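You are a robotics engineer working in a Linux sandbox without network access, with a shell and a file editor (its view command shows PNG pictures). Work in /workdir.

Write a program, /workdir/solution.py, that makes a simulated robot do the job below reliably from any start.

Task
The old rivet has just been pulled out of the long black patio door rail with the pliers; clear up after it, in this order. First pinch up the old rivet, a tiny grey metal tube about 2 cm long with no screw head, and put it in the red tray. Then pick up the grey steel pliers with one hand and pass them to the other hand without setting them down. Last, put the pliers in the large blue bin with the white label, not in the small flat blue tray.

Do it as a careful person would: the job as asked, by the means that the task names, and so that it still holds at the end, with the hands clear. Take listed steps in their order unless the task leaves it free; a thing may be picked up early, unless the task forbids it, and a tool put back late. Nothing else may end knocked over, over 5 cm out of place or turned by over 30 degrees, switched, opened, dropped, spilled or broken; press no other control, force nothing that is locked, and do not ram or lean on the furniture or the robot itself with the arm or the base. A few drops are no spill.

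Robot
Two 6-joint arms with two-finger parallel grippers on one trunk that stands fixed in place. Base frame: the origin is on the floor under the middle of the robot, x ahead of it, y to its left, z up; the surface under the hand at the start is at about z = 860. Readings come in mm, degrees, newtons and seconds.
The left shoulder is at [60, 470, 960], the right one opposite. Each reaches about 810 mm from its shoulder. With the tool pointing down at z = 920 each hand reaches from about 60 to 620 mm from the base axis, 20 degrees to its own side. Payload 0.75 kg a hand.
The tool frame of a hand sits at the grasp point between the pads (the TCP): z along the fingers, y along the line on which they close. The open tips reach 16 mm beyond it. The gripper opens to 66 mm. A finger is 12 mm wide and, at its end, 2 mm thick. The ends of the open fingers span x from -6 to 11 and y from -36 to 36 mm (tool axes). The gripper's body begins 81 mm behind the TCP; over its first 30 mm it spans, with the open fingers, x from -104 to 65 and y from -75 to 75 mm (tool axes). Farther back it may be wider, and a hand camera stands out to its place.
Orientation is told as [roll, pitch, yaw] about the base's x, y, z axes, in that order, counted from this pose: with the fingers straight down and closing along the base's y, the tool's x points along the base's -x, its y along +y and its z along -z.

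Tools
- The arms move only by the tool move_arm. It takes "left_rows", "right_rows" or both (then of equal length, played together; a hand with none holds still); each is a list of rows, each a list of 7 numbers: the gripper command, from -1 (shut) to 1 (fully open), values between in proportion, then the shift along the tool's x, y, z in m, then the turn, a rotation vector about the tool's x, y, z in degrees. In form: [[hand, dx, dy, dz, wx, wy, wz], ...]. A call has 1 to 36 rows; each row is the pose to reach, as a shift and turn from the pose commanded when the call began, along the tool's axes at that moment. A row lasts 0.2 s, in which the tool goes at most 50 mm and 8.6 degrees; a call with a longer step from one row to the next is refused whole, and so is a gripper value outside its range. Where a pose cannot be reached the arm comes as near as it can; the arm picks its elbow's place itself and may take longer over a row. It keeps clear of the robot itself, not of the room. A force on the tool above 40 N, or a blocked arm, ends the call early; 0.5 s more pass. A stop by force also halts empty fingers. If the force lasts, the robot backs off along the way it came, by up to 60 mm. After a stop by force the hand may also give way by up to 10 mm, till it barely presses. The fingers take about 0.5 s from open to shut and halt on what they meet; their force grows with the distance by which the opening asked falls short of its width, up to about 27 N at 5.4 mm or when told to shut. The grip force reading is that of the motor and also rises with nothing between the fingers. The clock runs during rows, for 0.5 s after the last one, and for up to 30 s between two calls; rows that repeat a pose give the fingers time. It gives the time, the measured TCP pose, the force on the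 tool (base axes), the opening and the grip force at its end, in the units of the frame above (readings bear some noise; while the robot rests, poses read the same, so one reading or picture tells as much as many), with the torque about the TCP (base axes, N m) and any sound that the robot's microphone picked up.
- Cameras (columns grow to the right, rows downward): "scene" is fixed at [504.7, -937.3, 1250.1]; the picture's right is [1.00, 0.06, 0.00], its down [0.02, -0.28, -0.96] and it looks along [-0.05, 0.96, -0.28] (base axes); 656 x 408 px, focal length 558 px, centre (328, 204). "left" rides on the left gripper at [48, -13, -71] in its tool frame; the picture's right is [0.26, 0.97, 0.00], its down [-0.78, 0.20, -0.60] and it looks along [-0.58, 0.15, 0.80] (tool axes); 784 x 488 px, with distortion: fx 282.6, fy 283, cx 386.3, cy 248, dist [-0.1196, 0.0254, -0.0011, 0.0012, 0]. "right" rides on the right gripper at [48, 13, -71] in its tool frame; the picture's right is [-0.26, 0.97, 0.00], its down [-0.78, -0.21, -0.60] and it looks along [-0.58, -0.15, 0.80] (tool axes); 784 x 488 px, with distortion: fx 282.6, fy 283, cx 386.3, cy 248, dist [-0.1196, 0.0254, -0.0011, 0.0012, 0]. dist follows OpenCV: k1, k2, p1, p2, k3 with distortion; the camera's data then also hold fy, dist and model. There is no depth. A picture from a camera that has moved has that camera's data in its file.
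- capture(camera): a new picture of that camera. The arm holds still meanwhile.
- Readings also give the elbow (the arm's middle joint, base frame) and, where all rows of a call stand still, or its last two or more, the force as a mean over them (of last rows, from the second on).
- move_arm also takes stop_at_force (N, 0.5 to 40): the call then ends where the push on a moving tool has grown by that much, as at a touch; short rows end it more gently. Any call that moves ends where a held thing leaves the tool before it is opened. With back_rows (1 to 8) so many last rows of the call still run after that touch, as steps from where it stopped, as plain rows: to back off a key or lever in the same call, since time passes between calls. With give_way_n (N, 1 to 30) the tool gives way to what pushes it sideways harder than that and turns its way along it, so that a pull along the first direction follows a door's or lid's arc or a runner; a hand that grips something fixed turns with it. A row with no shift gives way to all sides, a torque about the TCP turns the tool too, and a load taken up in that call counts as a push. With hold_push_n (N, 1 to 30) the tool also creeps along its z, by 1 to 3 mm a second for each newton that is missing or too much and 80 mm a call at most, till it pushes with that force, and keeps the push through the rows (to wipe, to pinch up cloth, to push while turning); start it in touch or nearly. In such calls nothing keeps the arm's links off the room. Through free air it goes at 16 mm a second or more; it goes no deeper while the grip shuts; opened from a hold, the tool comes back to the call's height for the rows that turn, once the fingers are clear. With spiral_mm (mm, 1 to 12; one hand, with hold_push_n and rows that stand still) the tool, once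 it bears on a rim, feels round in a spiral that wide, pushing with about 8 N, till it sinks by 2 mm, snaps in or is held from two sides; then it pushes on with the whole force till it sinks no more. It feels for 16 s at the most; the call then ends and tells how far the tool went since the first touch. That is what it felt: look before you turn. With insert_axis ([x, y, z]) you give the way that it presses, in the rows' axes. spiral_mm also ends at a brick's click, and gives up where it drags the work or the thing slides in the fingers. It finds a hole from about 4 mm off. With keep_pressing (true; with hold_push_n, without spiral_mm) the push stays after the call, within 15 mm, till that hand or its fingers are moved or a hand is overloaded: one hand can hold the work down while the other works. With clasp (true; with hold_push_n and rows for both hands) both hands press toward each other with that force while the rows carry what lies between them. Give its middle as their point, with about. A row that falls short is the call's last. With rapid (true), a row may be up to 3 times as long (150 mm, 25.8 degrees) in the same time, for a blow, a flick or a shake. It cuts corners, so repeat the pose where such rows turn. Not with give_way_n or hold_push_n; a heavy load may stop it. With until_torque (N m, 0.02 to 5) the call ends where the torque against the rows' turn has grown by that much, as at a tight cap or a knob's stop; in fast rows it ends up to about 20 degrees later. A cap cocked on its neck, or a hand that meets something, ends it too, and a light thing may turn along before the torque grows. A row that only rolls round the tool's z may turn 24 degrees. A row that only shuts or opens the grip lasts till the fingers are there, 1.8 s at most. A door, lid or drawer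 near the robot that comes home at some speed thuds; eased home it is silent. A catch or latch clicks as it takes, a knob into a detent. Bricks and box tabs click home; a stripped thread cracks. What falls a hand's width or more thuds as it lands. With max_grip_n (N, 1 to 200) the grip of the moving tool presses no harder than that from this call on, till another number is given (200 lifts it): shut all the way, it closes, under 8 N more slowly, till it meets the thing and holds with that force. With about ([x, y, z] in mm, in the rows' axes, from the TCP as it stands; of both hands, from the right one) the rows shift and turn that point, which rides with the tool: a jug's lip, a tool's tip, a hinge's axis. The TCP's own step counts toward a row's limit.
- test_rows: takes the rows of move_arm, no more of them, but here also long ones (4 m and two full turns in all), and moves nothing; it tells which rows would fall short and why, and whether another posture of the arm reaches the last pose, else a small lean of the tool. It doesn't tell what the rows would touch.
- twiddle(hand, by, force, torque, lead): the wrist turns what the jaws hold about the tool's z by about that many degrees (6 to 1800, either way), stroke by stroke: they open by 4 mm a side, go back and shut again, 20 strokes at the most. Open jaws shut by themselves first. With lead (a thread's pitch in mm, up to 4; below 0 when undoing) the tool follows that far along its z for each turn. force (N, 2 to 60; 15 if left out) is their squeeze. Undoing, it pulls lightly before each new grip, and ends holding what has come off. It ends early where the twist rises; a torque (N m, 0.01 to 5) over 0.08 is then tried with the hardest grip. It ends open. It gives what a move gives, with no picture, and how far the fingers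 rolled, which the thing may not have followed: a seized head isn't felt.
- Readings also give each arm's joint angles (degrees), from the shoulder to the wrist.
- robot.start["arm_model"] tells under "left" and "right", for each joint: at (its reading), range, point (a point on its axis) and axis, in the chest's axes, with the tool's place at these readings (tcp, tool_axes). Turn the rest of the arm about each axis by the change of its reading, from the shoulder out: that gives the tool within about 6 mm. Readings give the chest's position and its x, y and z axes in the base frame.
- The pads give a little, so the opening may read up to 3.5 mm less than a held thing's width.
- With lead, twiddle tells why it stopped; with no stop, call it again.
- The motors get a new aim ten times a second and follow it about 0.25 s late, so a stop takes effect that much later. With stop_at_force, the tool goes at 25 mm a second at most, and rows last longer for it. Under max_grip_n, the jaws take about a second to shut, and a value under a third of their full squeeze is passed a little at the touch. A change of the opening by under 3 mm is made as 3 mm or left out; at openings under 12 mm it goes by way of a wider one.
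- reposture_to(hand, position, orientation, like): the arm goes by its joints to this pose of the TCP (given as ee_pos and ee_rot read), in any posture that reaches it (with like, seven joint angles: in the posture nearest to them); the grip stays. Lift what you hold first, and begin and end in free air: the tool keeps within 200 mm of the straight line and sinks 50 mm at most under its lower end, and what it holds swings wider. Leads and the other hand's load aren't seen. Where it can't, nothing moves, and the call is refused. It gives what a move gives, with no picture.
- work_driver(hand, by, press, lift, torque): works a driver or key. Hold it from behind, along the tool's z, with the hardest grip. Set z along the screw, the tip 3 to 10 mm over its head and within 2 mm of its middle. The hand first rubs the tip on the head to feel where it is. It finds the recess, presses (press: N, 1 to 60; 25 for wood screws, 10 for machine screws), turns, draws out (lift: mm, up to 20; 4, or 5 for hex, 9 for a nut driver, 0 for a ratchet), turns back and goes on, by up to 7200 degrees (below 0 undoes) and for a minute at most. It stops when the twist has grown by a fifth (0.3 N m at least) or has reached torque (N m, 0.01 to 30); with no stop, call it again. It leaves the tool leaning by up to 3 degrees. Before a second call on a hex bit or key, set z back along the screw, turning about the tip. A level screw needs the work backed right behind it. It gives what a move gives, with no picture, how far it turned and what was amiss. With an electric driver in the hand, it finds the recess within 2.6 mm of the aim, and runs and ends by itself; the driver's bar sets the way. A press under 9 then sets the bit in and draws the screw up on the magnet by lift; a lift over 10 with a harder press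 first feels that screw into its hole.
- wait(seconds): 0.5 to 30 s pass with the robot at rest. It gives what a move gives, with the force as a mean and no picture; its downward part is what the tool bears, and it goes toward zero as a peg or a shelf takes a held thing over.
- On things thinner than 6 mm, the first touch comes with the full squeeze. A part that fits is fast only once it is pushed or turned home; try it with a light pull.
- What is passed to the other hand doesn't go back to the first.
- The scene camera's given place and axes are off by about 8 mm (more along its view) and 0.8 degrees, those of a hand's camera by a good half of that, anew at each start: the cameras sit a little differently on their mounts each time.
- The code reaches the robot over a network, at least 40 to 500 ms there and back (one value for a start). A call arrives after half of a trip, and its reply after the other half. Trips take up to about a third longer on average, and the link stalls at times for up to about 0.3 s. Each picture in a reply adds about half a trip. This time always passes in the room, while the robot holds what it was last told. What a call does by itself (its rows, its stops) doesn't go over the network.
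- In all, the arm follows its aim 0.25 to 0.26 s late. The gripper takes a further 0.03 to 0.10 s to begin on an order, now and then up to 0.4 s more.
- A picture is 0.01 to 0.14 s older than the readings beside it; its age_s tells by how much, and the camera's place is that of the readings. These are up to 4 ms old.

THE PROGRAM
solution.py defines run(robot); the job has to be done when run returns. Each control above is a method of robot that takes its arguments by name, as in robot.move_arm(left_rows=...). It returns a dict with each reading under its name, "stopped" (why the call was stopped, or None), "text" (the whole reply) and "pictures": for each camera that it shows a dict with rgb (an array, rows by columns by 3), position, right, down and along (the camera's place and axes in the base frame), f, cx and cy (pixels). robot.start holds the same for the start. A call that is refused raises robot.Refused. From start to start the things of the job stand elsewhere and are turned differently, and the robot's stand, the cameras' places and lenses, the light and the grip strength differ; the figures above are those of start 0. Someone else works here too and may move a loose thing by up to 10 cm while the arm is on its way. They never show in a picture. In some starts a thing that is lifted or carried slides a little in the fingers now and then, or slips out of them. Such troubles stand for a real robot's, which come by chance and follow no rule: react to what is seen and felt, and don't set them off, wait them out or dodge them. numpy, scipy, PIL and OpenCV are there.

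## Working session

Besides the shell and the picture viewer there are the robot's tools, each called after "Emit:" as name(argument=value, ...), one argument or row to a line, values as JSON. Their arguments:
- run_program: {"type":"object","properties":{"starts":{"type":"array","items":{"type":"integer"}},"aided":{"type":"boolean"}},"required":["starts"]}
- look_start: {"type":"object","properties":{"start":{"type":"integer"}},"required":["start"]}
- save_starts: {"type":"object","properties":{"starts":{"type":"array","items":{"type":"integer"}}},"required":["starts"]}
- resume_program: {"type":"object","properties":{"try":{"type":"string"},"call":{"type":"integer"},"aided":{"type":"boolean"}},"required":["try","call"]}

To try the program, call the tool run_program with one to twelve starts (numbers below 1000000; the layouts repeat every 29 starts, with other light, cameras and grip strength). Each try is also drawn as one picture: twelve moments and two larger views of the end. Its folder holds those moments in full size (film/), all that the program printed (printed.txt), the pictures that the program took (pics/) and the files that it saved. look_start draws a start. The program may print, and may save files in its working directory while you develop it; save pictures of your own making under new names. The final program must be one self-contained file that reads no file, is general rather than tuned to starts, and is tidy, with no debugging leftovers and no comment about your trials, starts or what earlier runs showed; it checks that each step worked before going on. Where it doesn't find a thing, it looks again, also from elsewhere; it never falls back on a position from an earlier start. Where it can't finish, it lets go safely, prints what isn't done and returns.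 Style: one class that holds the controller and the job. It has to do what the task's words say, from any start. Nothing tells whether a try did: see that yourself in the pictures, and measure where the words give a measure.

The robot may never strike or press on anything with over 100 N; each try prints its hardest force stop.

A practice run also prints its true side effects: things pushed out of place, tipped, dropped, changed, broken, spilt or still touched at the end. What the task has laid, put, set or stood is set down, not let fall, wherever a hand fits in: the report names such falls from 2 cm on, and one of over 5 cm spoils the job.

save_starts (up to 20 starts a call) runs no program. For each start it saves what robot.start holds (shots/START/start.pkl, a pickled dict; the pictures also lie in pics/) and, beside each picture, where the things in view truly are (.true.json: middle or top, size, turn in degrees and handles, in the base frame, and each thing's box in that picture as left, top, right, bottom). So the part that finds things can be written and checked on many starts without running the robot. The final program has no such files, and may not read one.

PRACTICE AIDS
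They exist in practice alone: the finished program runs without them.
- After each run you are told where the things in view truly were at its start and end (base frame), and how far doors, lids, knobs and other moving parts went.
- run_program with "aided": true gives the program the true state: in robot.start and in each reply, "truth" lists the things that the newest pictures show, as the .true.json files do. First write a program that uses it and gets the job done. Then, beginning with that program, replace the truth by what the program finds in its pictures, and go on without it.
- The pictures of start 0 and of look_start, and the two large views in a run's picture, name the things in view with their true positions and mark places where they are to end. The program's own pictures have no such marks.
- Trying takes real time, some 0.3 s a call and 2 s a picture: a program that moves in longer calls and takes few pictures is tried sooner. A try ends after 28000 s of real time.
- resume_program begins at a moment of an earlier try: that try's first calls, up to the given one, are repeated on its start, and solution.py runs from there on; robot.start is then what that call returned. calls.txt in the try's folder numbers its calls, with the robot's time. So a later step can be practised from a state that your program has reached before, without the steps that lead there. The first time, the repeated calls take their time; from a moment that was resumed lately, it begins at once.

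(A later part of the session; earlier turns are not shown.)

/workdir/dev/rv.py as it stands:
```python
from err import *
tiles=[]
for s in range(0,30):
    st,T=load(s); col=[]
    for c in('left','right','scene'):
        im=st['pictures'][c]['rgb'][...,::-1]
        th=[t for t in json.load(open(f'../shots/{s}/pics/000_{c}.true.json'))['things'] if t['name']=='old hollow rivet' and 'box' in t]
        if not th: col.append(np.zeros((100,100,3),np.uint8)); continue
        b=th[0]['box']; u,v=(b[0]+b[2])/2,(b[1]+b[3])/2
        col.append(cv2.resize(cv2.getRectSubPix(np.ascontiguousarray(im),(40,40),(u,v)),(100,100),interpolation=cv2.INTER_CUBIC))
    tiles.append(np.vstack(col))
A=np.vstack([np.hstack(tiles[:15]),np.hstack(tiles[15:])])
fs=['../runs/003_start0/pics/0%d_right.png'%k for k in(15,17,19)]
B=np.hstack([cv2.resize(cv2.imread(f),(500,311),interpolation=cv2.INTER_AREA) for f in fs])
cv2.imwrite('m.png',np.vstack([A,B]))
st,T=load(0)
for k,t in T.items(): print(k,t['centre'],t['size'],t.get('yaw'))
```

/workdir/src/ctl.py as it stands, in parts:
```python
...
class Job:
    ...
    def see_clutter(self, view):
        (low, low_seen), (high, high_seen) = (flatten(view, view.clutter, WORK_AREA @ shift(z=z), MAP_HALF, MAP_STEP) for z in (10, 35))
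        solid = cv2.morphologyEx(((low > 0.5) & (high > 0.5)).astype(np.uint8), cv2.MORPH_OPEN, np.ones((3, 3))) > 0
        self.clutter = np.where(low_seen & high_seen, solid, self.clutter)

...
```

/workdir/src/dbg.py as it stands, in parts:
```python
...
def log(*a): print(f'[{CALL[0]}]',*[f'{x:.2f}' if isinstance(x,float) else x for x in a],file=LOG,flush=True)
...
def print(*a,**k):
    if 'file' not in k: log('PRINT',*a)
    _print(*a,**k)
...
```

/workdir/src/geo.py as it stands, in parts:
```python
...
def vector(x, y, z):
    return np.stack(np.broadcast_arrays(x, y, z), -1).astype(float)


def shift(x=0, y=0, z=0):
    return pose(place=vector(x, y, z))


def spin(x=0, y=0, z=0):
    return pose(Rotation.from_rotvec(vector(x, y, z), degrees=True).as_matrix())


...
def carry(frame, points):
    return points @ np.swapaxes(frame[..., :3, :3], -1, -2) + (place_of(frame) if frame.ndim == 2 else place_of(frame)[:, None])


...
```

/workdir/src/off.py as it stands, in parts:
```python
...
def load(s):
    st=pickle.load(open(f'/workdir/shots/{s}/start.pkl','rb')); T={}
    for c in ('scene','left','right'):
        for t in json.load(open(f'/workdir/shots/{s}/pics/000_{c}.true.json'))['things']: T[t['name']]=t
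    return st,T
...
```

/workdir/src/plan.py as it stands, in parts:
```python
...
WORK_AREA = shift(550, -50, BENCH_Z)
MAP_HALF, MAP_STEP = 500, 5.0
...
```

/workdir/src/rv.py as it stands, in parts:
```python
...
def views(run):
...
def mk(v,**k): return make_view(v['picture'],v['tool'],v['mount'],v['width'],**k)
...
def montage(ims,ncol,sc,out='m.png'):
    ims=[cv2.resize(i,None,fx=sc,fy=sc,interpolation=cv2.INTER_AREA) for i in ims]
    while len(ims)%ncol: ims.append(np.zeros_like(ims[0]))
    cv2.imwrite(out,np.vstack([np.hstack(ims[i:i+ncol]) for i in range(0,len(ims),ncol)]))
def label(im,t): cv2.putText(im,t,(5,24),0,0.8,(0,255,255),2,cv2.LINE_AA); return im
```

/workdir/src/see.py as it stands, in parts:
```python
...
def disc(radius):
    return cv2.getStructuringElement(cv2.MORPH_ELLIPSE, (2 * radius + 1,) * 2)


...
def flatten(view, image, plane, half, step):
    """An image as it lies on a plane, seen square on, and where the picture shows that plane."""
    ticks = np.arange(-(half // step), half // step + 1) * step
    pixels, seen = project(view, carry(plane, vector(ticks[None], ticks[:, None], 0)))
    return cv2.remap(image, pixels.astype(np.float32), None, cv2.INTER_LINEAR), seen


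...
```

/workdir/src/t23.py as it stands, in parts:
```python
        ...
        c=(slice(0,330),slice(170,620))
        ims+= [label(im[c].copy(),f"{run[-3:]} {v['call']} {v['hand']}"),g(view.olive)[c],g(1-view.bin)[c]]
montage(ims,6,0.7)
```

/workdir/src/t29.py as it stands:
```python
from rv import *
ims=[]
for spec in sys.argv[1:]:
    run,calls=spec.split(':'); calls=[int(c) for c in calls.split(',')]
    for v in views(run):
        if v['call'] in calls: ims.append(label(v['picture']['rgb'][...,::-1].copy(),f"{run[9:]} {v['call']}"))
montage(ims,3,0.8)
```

```bash
cd /workdir/src && cat rv.py; cat fake.py; python3 t29.py 021_start8:0,3,26,32,35,37
```

```text
import pickle,glob,sys,time
from ctl import *
import see
np.set_printoptions(precision=1,suppress=True,linewidth=200)
def views(run):
    d='/workdir/runs/'+run; V=pickle.load(open(d+'/views.pkl','rb'))
    fs=[f for f in sorted(glob.glob(d+'/pics/*.png')) if 'scene' not in f]
    import json
    meta=[(f,np.array(json.load(open(f[:-4]+'.json'))['position'])) for f in fs]
    used=set()
    for v in V:
        c=[(norm(p-v['picture']['position']),f) for f,p in meta if f.endswith(v['hand']+'.png') and f not in used]
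        c=[x for x in c if x[0]<0.3] or [min(c)]
        v['file']=c[0][1]; used.add(v['file']); v['name']=v['file'].split('/')[-1][:-4]
        v['picture']['rgb']=cv2.imread(v['file'])[...,::-1].copy()
    return V
def mk(v,**k): return make_view(v['picture'],v['tool'],v['mount'],v['width'],**k)
def dots(im,view,pts,col):
    px,sh=project(view,pts)
    for p,s in zip(px,sh):
        if np.isfinite(p).all() and np.abs(p).max()<2000: cv2.circle(im,tuple(np.round(p).astype(int)),1,col if s else (90,90,90),-1)
def montage(ims,ncol,sc,out='m.png'):
    ims=[cv2.resize(i,None,fx=sc,fy=sc,interpolation=cv2.INTER_AREA) for i in ims]
    while len(ims)%ncol: ims.append(np.zeros_like(ims[0]))
    cv2.imwrite(out,np.vstack([np.hstack(ims[i:i+ncol]) for i in range(0,len(ims),ncol)]))
def label(im,t): cv2.putText(im,t,(5,24),0,0.8,(0,255,255),2,cv2.LINE_AA); return im
# offline planning check on the saved starts
import sys,pickle,runpy,os,time,numpy as np
from off import load,tpl
from ctl import *
np.set_printoptions(precision=0,suppress=True,linewidth=220)
for s in map(int,sys.argv[1:]):
    st,T=load(s)
    class R: start=st; Refused=RuntimeError
    j=Job(R())
    for k,n in(('tray','red scrap tray'),('bin','blue roller bin')): j.places[k]=shift(*T[n]['centre'][:2],860)@spin(z=T[n]['yaw'])
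    h,g,_=j.next_grasp(Rec(pose=tpl(T),hinge=11)); h.load=Rec(kind='pliers',pose=g.held)
    t=j.taking(j.other(h)); f=j.meeting(h,t.held); P=f@g.held; tk=P@FLIP@inv(t.held); z=g.tool[:3,2]
    print(s,h.name[0],'final' if g.final else 'DRAG',g.x,g.side,'p/r',np.degrees(np.arcsin(z[:2])),'c%.1f'%g.cost,'| fall %.0f c%.1f lean %.0f'%(t.fall,t.cost,np.degrees(np.arcsin(t.held[2,0]))),'| meet',place_of(P),'tilt %.0f'%np.degrees(np.arccos(-P[2,0])),j.joints_for(h,f),j.joints_for(j.other(h),tk),'room %.0f %.0f'%(j.room(h,f),j.room(j.other(h),tk)))
```

View /workdir/runs/021_start8/film/06_115s.png

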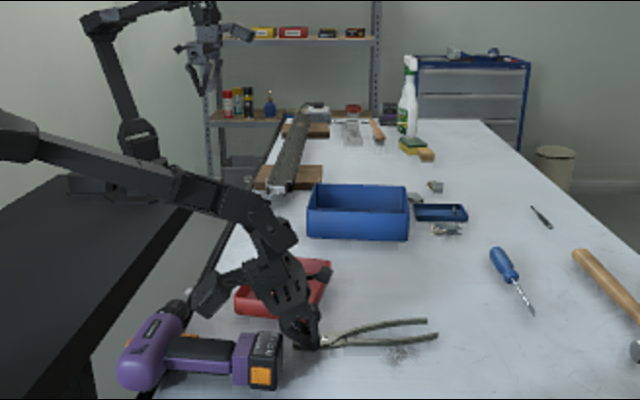

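```bash
cd /workdir/src && cat > t36.py <<'EOF'
from rv import *
# clutter map after each of the given views
run=sys.argv[1]; calls=[int(c) for c in sys.argv[2].split(',')]
class J(Job):
    def __init__(s): s.clutter=np.zeros((2*int(MAP_HALF//MAP_STEP)+1,)*2,bool)
j=J(); ims=[]
for v in views(run):
    if v['call'] not in calls: continue
    view=mk(v,held=v['held']); j.see_clutter(view)
    im=v['picture']['rgb'][...,::-1].copy(); im[view.clutter>0.5]=(0,255,255); im[view.hidden>0.5]//=2
    m=np.repeat((~j.clutter)[...,None]*np.uint8(255),3,2); m=cv2.resize(m,(488,488),interpolation=cv2.INTER_NEAREST)
    def px(x,y): return (int((x-550+500)/1005*488),int((y+50+500)/1005*488))
    for x in range(200,1001,100): cv2.line(m,px(x,-550),px(x,450),(200,200,200),1); cv2.putText(m,str(x),px(x-20,-520),0,0.35,(255,0,0))
    for y in range(-500,401,100): cv2.line(m,px(50,y),px(1050,y),(200,200,200),1); cv2.putText(m,str(y),px(60,y),0,0.35,(255,0,0))
    for a in sys.argv[3:]: cv2.circle(m,px(*map(float,a.split(','))),3,(0,0,255),-1)
    ims.append(np.hstack([label(im,f"{v['call']} {v['hand']}"),m]))
montage(ims,2 if len(ims)>2 else 1,0.7 if len(ims)>2 else 1)
EOF
python3 t36.py 021_start8 0,3,26,29,32 533,-276 633,-205 527,-223
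```

```text
(no output)
```

View /workdir/src/m.png

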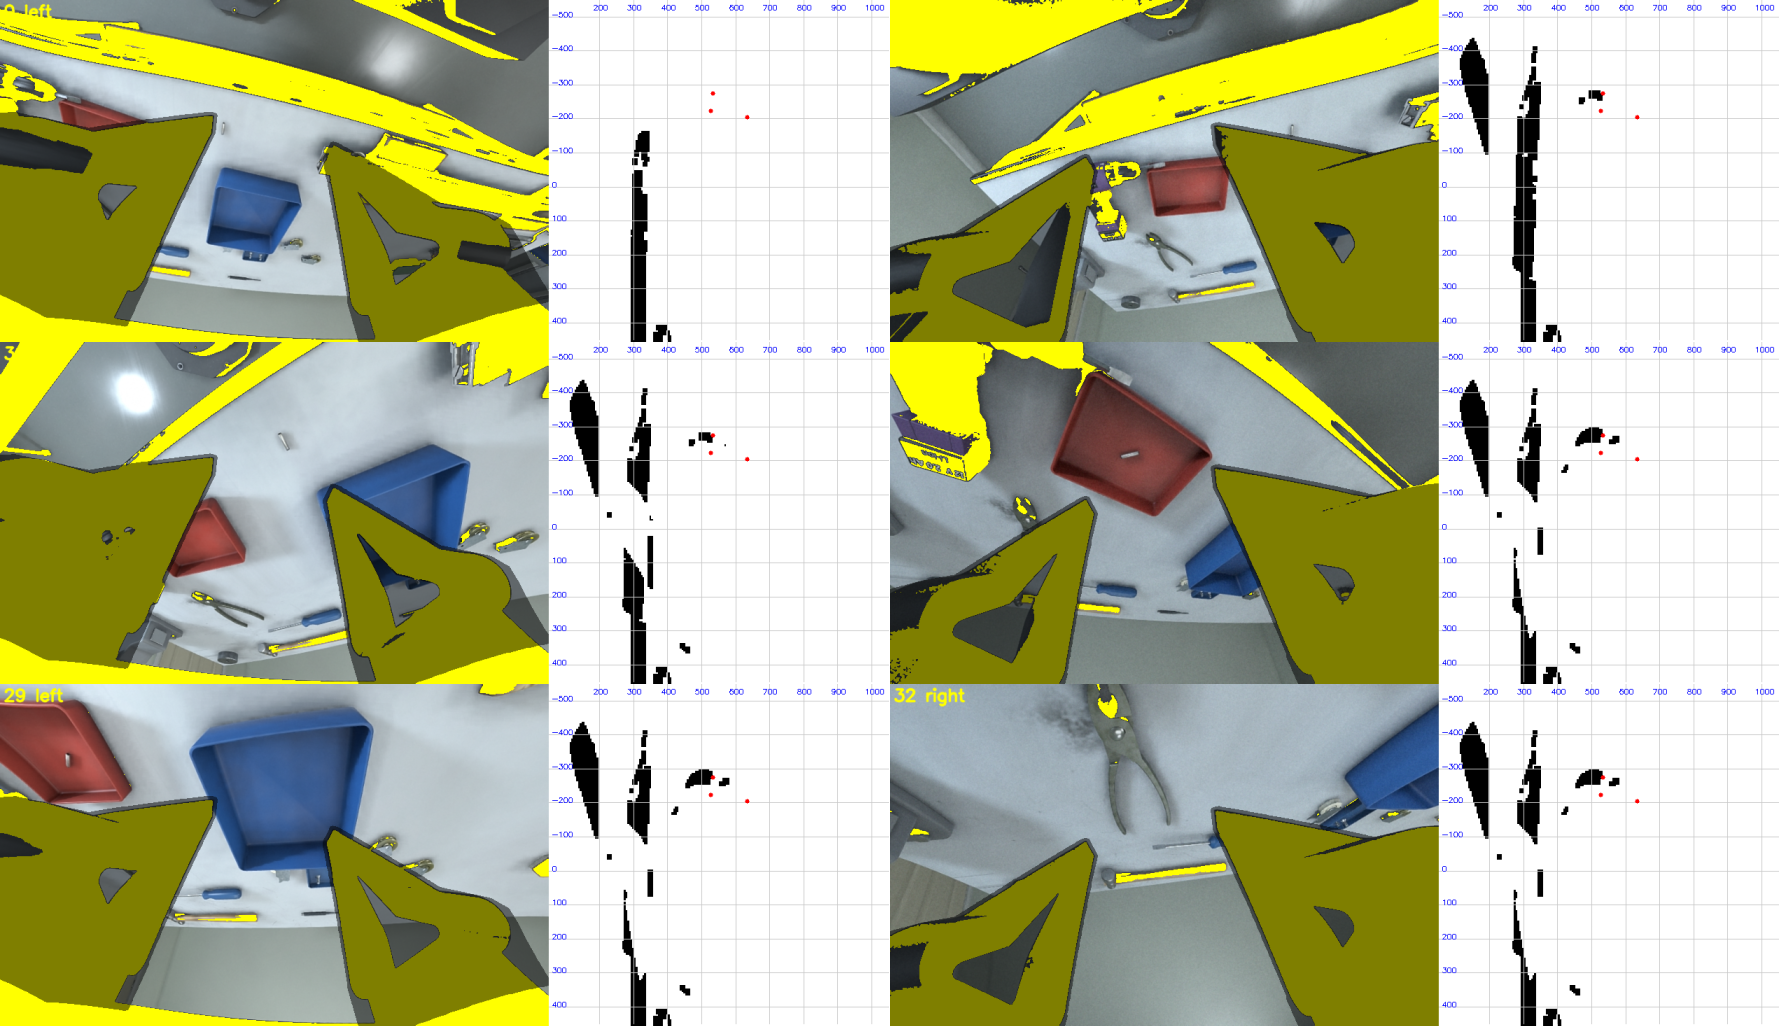

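```bash
cd /workdir/src && cat off.py | head -30; python3 - <<'EOF'
import json,glob
T={}
for f in glob.glob('/workdir/shots/8/pics/*.true.json'):
    d=json.load(open(f))
    for t in (d if isinstance(d,list) else d.get('things',d)): T[t['name']]=t
for n,t in T.items(): print(n,{k:v for k,v in t.items() if k not in('name','box','handles')})
EOF
grep -n "def flatten" -A14 see.py; grep -n "things\|clutter" see.py ctl.py; ls ../runs | sed 's/_.*//' | uniq -c
```

```text
import sys,time,pickle,json
from see import *
np.set_printoptions(precision=1,suppress=True,linewidth=200)
def load(s):
    st=pickle.load(open(f'/workdir/shots/{s}/start.pkl','rb')); T={}
    for c in ('scene','left','right'):
        for t in json.load(open(f'/workdir/shots/{s}/pics/000_{c}.true.json'))['things']: T[t['name']]=t
    return st,T
def startview(st,h):
    p=st['pictures'][h]; tool=read_pose(st,h); nom=inv(tool)@camera_of(p); m,q=calibrate_mount(p,nom,st[h+'_grip_width'])
    return make_view(p,tool@m,finger_mask(lens_of(p),m,st[h+'_grip_width'])),q,m,nom
def tpl(T):
    t=T['slip-joint pliers']; return shift(*t['centre'][:2],864)@spin(z=t['yaw'])@shift(58,6.5)@spin(z=-5.5)
if __name__=='__main__':
  for s in range(int(sys.argv[1]),int(sys.argv[2])):
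    st,T=load(s)
    for h in('right','left'):
        v,q,m,nom=startview(st,h); t0=time.time(); out=f'{s} {h[0]} q{q:.2f}'; C=shift(550,-50,860); cor=None
        for k,n in(('tray','red scrap tray'),('bin','blue roller bin')):
            b=find_box(v,k,C,400); tt=shift(*T[n]['centre'][:2],860)@spin(z=T[n]['yaw'])
            if b is None: out+=f' | {k} none'; continue
            if np.cos(np.radians(yaw_of(b.pose)-yaw_of(tt)))<0: tt=tt@spin(z=180)
            c=tt@inv(b.pose); tool=read_pose(st,h)
            out+=f' | {k} {b.score:.2f} {b.fit:.2f} {b.shown:.2f} {place_of(c@tool)-place_of(tool)}{turn_of(c)}'
        p=find_pliers(v,shift(600,-150,864),300)
        out+=' | pl '+('none' if p is None else f'{p.score:.2f} {p.fit:.2f} {p.shown:.2f} {place_of(p.pose)-place_of(tpl(T))} {turn_of(inv(tpl(T))@p.pose)[2]:.0f} h{p.hinge:.0f}')
        out+=' | rv '+' '.join(f"{r.score:.2f}:{norm(place_of(r.pose)-T['old hollow rivet']['centre']):.0f}({r.length:.0f}x{r.width:.0f})" for r in find_rivets(v,shift(450,0,860),260))
        print(out,f'{time.time()-t0:.1f}s')
old hollow rivet {'centre': [420.0, 120.0, 862.0], 'size': [5.0, 5.0, 23.0], 'yaw': -90.0, 'tilt': 90, 'foot_top_z': [860.0, 865.0]}
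red scrap tray {'centre': [483.0, -87.0, 875.0], 'size': [150.0, 120.0, 30.0], 'yaw': -100.0, 'tilt': 0, 'foot_top_z': [860.0, 890.0]}
slip-joint pliers {'centre': [704.0, -181.0, 866.0], 'size': [198.0, 40.0, 12.0], 'yaw': -161.0, 'tilt': 0, 'foot_top_z': [860.0, 872.0]}
blue roller bin {'centre': [607.0, 204.0, 890.0], 'size': [170.0, 200.0, 60.0], 'yaw': 87.0, 'tilt': 0, 'foot_top_z': [860.0, 920.0]}
driver chuck {'centre': [403.0, -178.0, 885.0], 'moves': 'turns', 'axis': [0.07, 1.0, 0.0], 'pivot': [402.0, -195.0, 885.0], 'now': -0.0, 'shut_open': [0.0, 360.0]}
old slotted screw {'centre': [429.0, 304.0, 898.0], 'size': [12.0, 12.0, 16.0], 'yaw': 0.0, 'tilt': 90, 'foot_top_z': [890.0, 906.0]}
torque collar {'centre': [402.0, -206.0, 885.0], 'moves': 'turns', 'axis': [0.07, 1.0, 0.0], 'pivot': [401.0, -206.0, 885.0], 'now': 80.0, 'shut_open': [0.0, 240.0]}
direction switch {'centre': [369.0, -256.0, 885.0], 'moves': 'slides', 'axis': [0.07, 1.0, 0.0], 'now': 14.0, 'shut_open': [0.0, 14.0]}
worn door roller {'centre': [419.0, 342.0, 896.0], 'size': [56.0, 29.0, 13.0], 'yaw': -91.0, 'tilt': 6, 'foot_top_z': [888.0, 904.0]}
worn wheel at the rail's vice end {'centre': [409.0, 363.0, 897.0], 'moves': 'turns', 'axis': [0.11, 0.0, 0.99], 'pivot': [409.0, 363.0, 897.0], 'now': 0.0, 'shut_open': [0.0, 360.0]}
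driver trigger {'centre': [439.0, -244.0, 885.0], 'moves': 'slides', 'axis': [-0.07, -1.0, 0.0], 'now': -0.0, 'shut_open': [0.0, 8.0]}
cordless driver {'centre': [449.0, -270.0, 885.0], 'size': [100.0, 50.0, 153.0], 'yaw': 86.0, 'tilt': 90, 'foot_top_z': [860.0, 910.0]}
orange front battery latch {'centre': [543.0, -248.0, 885.0], 'moves': 'turns', 'axis': [0.0, 0.0, 1.0], 'pivot': [554.0, -249.0, 885.0], 'now': -0.0, 'shut_open': [0.0, 7.0]}
orange-latched battery {'centre': [533.0, -276.0, 885.0], 'size': [54.0, 50.0, 52.0], 'yaw': 86.0, 'tilt': 90, 'foot_top_z': [860.0, 910.0]}
orange rear battery latch {'centre': [539.0, -304.0, 885.0], 'moves': 'turns', 'axis': [0.0, 0.0, -1.0], 'pivot': [550.0, -305.0, 885.0], 'now': -0.0, 'shut_open': [0.0, 7.0]}
deck board offcut {'centre': [438.0, 484.0, 872.0], 'size': [150.0, 165.0, 24.0], 'yaw': -90.0, 'tilt': 0, 'foot_top_z': [860.0, 884.0]}
224:def flatten(view, image, plane, half, step):
225-    """An image as it lies on a plane, seen square on, and where the picture shows that plane."""
226-    ticks = np.arange(-(half // step), half // step + 1) * step
227-    pixels, seen = project(view, carry(plane, vector(ticks[None], ticks[:, None], 0)))
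228-    return cv2.remap(image, pixels.astype(np.float32), None, cv2.INTER_LINEAR), seen
229-
230-
231-def edge_ways(image, faint):
232-    """The edges of an image as complex numbers that tell their direction, whichever side is the brighter."""
233-    rows, columns = np.gradient(image.astype(np.float32))
234-    return (columns + 1j * rows) ** 2 / (columns ** 2 + rows ** 2 + faint ** 2)
235-
236-
237-def match_shape(evidence, step, polygons, band, yaws, radius=np.inf, count=1):
238-    """The best places for a shape on a map of edge_ways, or on one that is 1 where it fits, -1 where not and 0 where unknown."""
see.py:142:    """A picture with its maps: log brightness, and how much each pixel looks like the tray, the bin, steel or clutter.
see.py:167:    view.things = np.maximum.reduce([odd, *view.solid.values()]).astype(np.float32)
see.py:168:    view.clutter = (odd & (view.tray < 0.3) & (view.bin < 0.3)).astype(np.float32)
see.py:373:    (light, seen), (things, _) = (flatten(view, image, plane, half, step) for image in (view.light, view.things))
see.py:375:    things = cv2.morphologyEx((things > 0.5).astype(np.uint8), cv2.MORPH_OPEN, disc(round(3 / step)))
see.py:376:    seen = (seen & (cv2.dilate(things, disc(round(1.3 * wide))) == 0)).astype(np.float32)
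ctl.py:13:        self.clutter = np.zeros((2 * int(MAP_HALF // MAP_STEP) + 1,) * 2, bool)
ctl.py:134:        """Go to a pose by the joints, in an arc that keeps the hand and its load above the things on the bench."""
ctl.py:228:    def see_clutter(self, view):
ctl.py:229:        (low, low_seen), (high, high_seen) = (flatten(view, view.clutter, WORK_AREA @ shift(z=z), MAP_HALF, MAP_STEP) for z in (10, 35))
ctl.py:231:        self.clutter = np.where(low_seen & high_seen, solid, self.clutter)
ctl.py:251:        self.see_clutter(view)
ctl.py:282:            self.see_clutter(view)
ctl.py:293:        """A cost for sets of points that come near the tray, the bin or other things on the bench."""
ctl.py:296:        free = np.minimum(cv2.distanceTransform((~self.clutter).astype(np.uint8), cv2.DIST_L2, 3), 50) * MAP_STEP
      1 003
      1 004
      3 005
      1 006
      1 007
      1 008
      4 009
      6 010
      1 011
      4 012
      8 013
     12 014
      6 015
      6 016
      1 017
      1 018
      5 019
      6 020
      8 021
```

```bash
cd /workdir/src && cat > t37.py <<'EOF'
from rv import *
from off import load
from multiprocessing import Pool
import re
N=2*int(MAP_HALF//MAP_STEP)+1
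ticks=np.arange(-(MAP_HALF//MAP_STEP),MAP_HALF//MAP_STEP+1)*MAP_STEP
P=carry(WORK_AREA,vector(ticks[None],ticks[:,None],0))
def truth(T):
    b=T.get('orange-latched battery')
    if b is None: return None,None
    f=shift(*b['centre'][:2],860)@spin(z=b['yaw']-90); L=carry(inv(f),P)
    box=lambda x0,x1,y0,y1:(L[...,0]>x0)&(L[...,0]<x1)&(L[...,1]>y0)&(L[...,1]<y1)
    near=box(-26,26,-27,27)|box(-110,-26,-15,15)
    return near,near|box(-160,-105,-45,110)
def raw(v):
    rgb=cv2.GaussianBlur(v['picture']['rgb'].astype(np.float32),(0,0),0.9)+4; view=mk(v,held=v['held']); grey=rgb.mean(2)
    plain=(view.hidden<0.5)&(np.ptp(rgb,axis=2)<0.25*grey); white=np.median(rgb[plain&(grey>=np.median(grey[plain]))],0)
    rgb*=white.mean()/white; return view,grey/white.mean(),np.ptp(rgb,axis=2)/grey
def variants(view,g,s):
    out={'old':view.clutter}
    boxes=cv2.dilate(((view.tray>0.3)|(view.bin>0.3)).astype(np.uint8),disc(1))>0
    solid=np.maximum(*view.solid.values())>0.3
    for a,b in((0.35,0.25),(0.45,0.25),(0.5,0.2),(0.42,0.2)):
        m=((g<a)|(s>b))
        out[f'{a} {b}']=(m&~boxes).astype(np.float32)
        out[f'{a} {b} c']=cv2.morphologyEx((m&~solid).astype(np.float32),cv2.MORPH_CLOSE,disc(4))
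    return out
def one(run):
    s=int(run.split('start')[1]); st,T=load(s%29); near,whole=truth(T)
    if near is None: return None
    txt=open(f'/workdir/runs/{run}/log.txt').read(); m=re.search(r'\[(\d+)\] >> grasp_pliers',txt)
    if not m: return None
    maps={}
    for v in views(run):
        if v['call']>int(m[1]) or v['tool'][2,3]<975: continue
        view,g,sat=raw(v)
        for k,mask in variants(view,g,sat).items():
            (low,ls),(high,hs)=(flatten(view,mask,WORK_AREA@shift(z=z),MAP_HALF,MAP_STEP) for z in(10,35))
            solid=cv2.morphologyEx(((low>0.5)&(high>0.5)).astype(np.uint8),cv2.MORPH_OPEN,np.ones((3,3)))>0
            maps[k]=np.where(ls&hs,solid,maps.get(k,np.zeros((N,N),bool)))
    dist=lambda m:cv2.distanceTransform((~m).astype(np.uint8),cv2.DIST_L2,3)*MAP_STEP
    area=(P[...,0]>365)&(P[...,0]<740)&(P[...,1]>-400)&(P[...,1]<240)&(dist(whole)>30)
    return run,{k:(min(dist(m)[near].max(),99),(m&area).sum()) for k,m in maps.items()},maps,whole
if __name__=='__main__':
    runs=[d.split('/')[-1] for d in sorted(glob.glob('/workdir/runs/01[34]_*')+glob.glob('/workdir/runs/02*_*'))]
    R=[r for r in Pool(6).map(one,runs) if r]; pickle.dump(R,open('/tmp/t37.pkl','wb'))
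    for k in R[0][1]:
        print(f'{k:12s} miss',' '.join(f'{r[1][k][0]:3.0f}' for r in R)); print(f'{"":12s} fals',' '.join(f'{r[1][k][1]:3.0f}' for r in R))
    print(' '*17,' '.join(f"{r[0].split('start')[1]:>3s}" for r in R))
EOF
nproc; time python3 t37.py
```

```text
2
old          miss  25  40  29  28  25  99  28  76  39  33  18  28  28  28  32  33  64  21  25  38  33  23  57  29  33  30  66  23  58  46  33  30  33  32
             fals 150   4  57  67   0  86 259 143   0 132 220  64   0 110  32 139 253 137  58  66 208 113 105 132   0   0  81 226 105   0  54   0   0   0
0.35 0.25    miss  19  40  29  16  19  99  10  76  37  29  18  28  21  19  21  33  64  14  25  31  29  23  58  28  29  30  66  10  58  46  33  23  33  31
             fals 157   4  57  74   0  86 289 149   0 133 242  64   0 115  32 147 294 185  58  66 213 115 105 133   0   0  81 245 105   0  54   0   0   0
0.35 0.25 c  miss   5  40  24  16  10  55   7  19  23   5  14   5  21   5  12  33  56  14  14  31   7   5  57  26  14  18  66   5  58  44  14   5  16  18
             fals 165   5  70 103   0  92 295 149   0 168 262  82   3 119  43 162 350 222 125  71 216 119 108 144   0   4  95 255 107   0  68   0   2  10
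0.45 0.25    miss  14  40  24  16   7  99  10  26  25  23  14  14  21  14  19  33  57  14  18  31   7  10  58  26  29  26  66  10  58  40  16  16  28  26
             fals 166   5  58  79   0  87 301 153  23 159 271  70  17 117  43 154 340 298  95  75 218 116 106 146   1   0  96 252 108   2  70  68   1   0
0.45 0.25 c  miss   0  40  24  16   7  53   5  19  23   5  14   5  21   0  12  33  55  14  14  31   5   5  57  26   5  18  66   5  58  40  14   5  14  18
             fals 190   8 101 121  32 114 310 170  24 191 298  97  21 137  61 179 393 312 182  89 222 119 113 150   6  12 106 256 114   2  83  81   4  17
0.5 0.2      miss   7  40  24  16   7  99  10  21  25  10  12  12  21  14  14  33  53  14  18  31   7  10  57  26  29  18  66  10  58  40  16  14  28  18
             fals 178   5  58  86   0  88 303 166  35 171 281  70  20 123  43 158 361 311 107  78 225 116 108 161   8   0  98 257 111   3  79  78   5   0
0.5 0.2 c    miss   0  40  24  16   7  53   5  19  23   5  12   5  21   0  10  33  53  14  14  31   5   5  57  26   5  18  66   5  58  40  14   5  14  18
             fals 212   8 110 150  95 126 314 195  52 215 311 120  27 151  70 192 428 323 209 104 229 126 117 172  14  16 121 258 121   3  99  84  13  17
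0.42 0.2     miss  14  40  24  16  19  99  10  26  25  25  14  14  21  14  19  33  55  14  18  31  29  14  58  26  29  18  66  10  58  40  16  21  28  18
             fals 164   5  57  82   0  87 300 151  16 154 268  70  17 116  40 154 324 295  78  74 217 116 106 144   1   0  94 256 108   0  67  30   1   0
0.42 0.2 c   miss   0  40  24  16   7  53   7  19  23   5  14   5  21   0  10  33  53  14  14  31   5   5  57  26   5  18  66   5  58  40  14   5  14  18
             fals 187   5  81 115  49 111 309 151  19 177 285  94  18 128  53 175 390 311 152  83 220 119 111 150   6   6 105 256 114   0  74  59   4  16
                   10 101 102 103 105 107 108 109 110 111 112 113 114 115 116 118 123 128 135 136   1  10  16   2   4   8 103 108  16  17  19  26   4   8
real	0m47.788s
user	1m30.364s
sys	0m1.419s
```

```bash
cd /workdir/src && cat > t38.py <<'EOF'
from rv import *
R=pickle.load(open('/tmp/t37.pkl','rb')); k=sys.argv[1]; ims=[]
for run,_,maps,whole in R[:35]:
    m=np.full(whole.shape+(3,),255,np.uint8); m[whole]=(120,220,120); m[maps[k]]=(0,0,0); m[maps[k]&whole]=(0,90,0)
    m=cv2.resize(m[10:180,40:170],None,fx=2,fy=2,interpolation=cv2.INTER_NEAREST); cv2.putText(m,run[-9:],(120,14),0,0.45,(0,0,255)); m[:,0]=0; m[0]=0; ims.append(m)
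montage(ims,9,0.8)
EOF
python3 t38.py '0.45 0.25 c'
```

```text
(no output)
```

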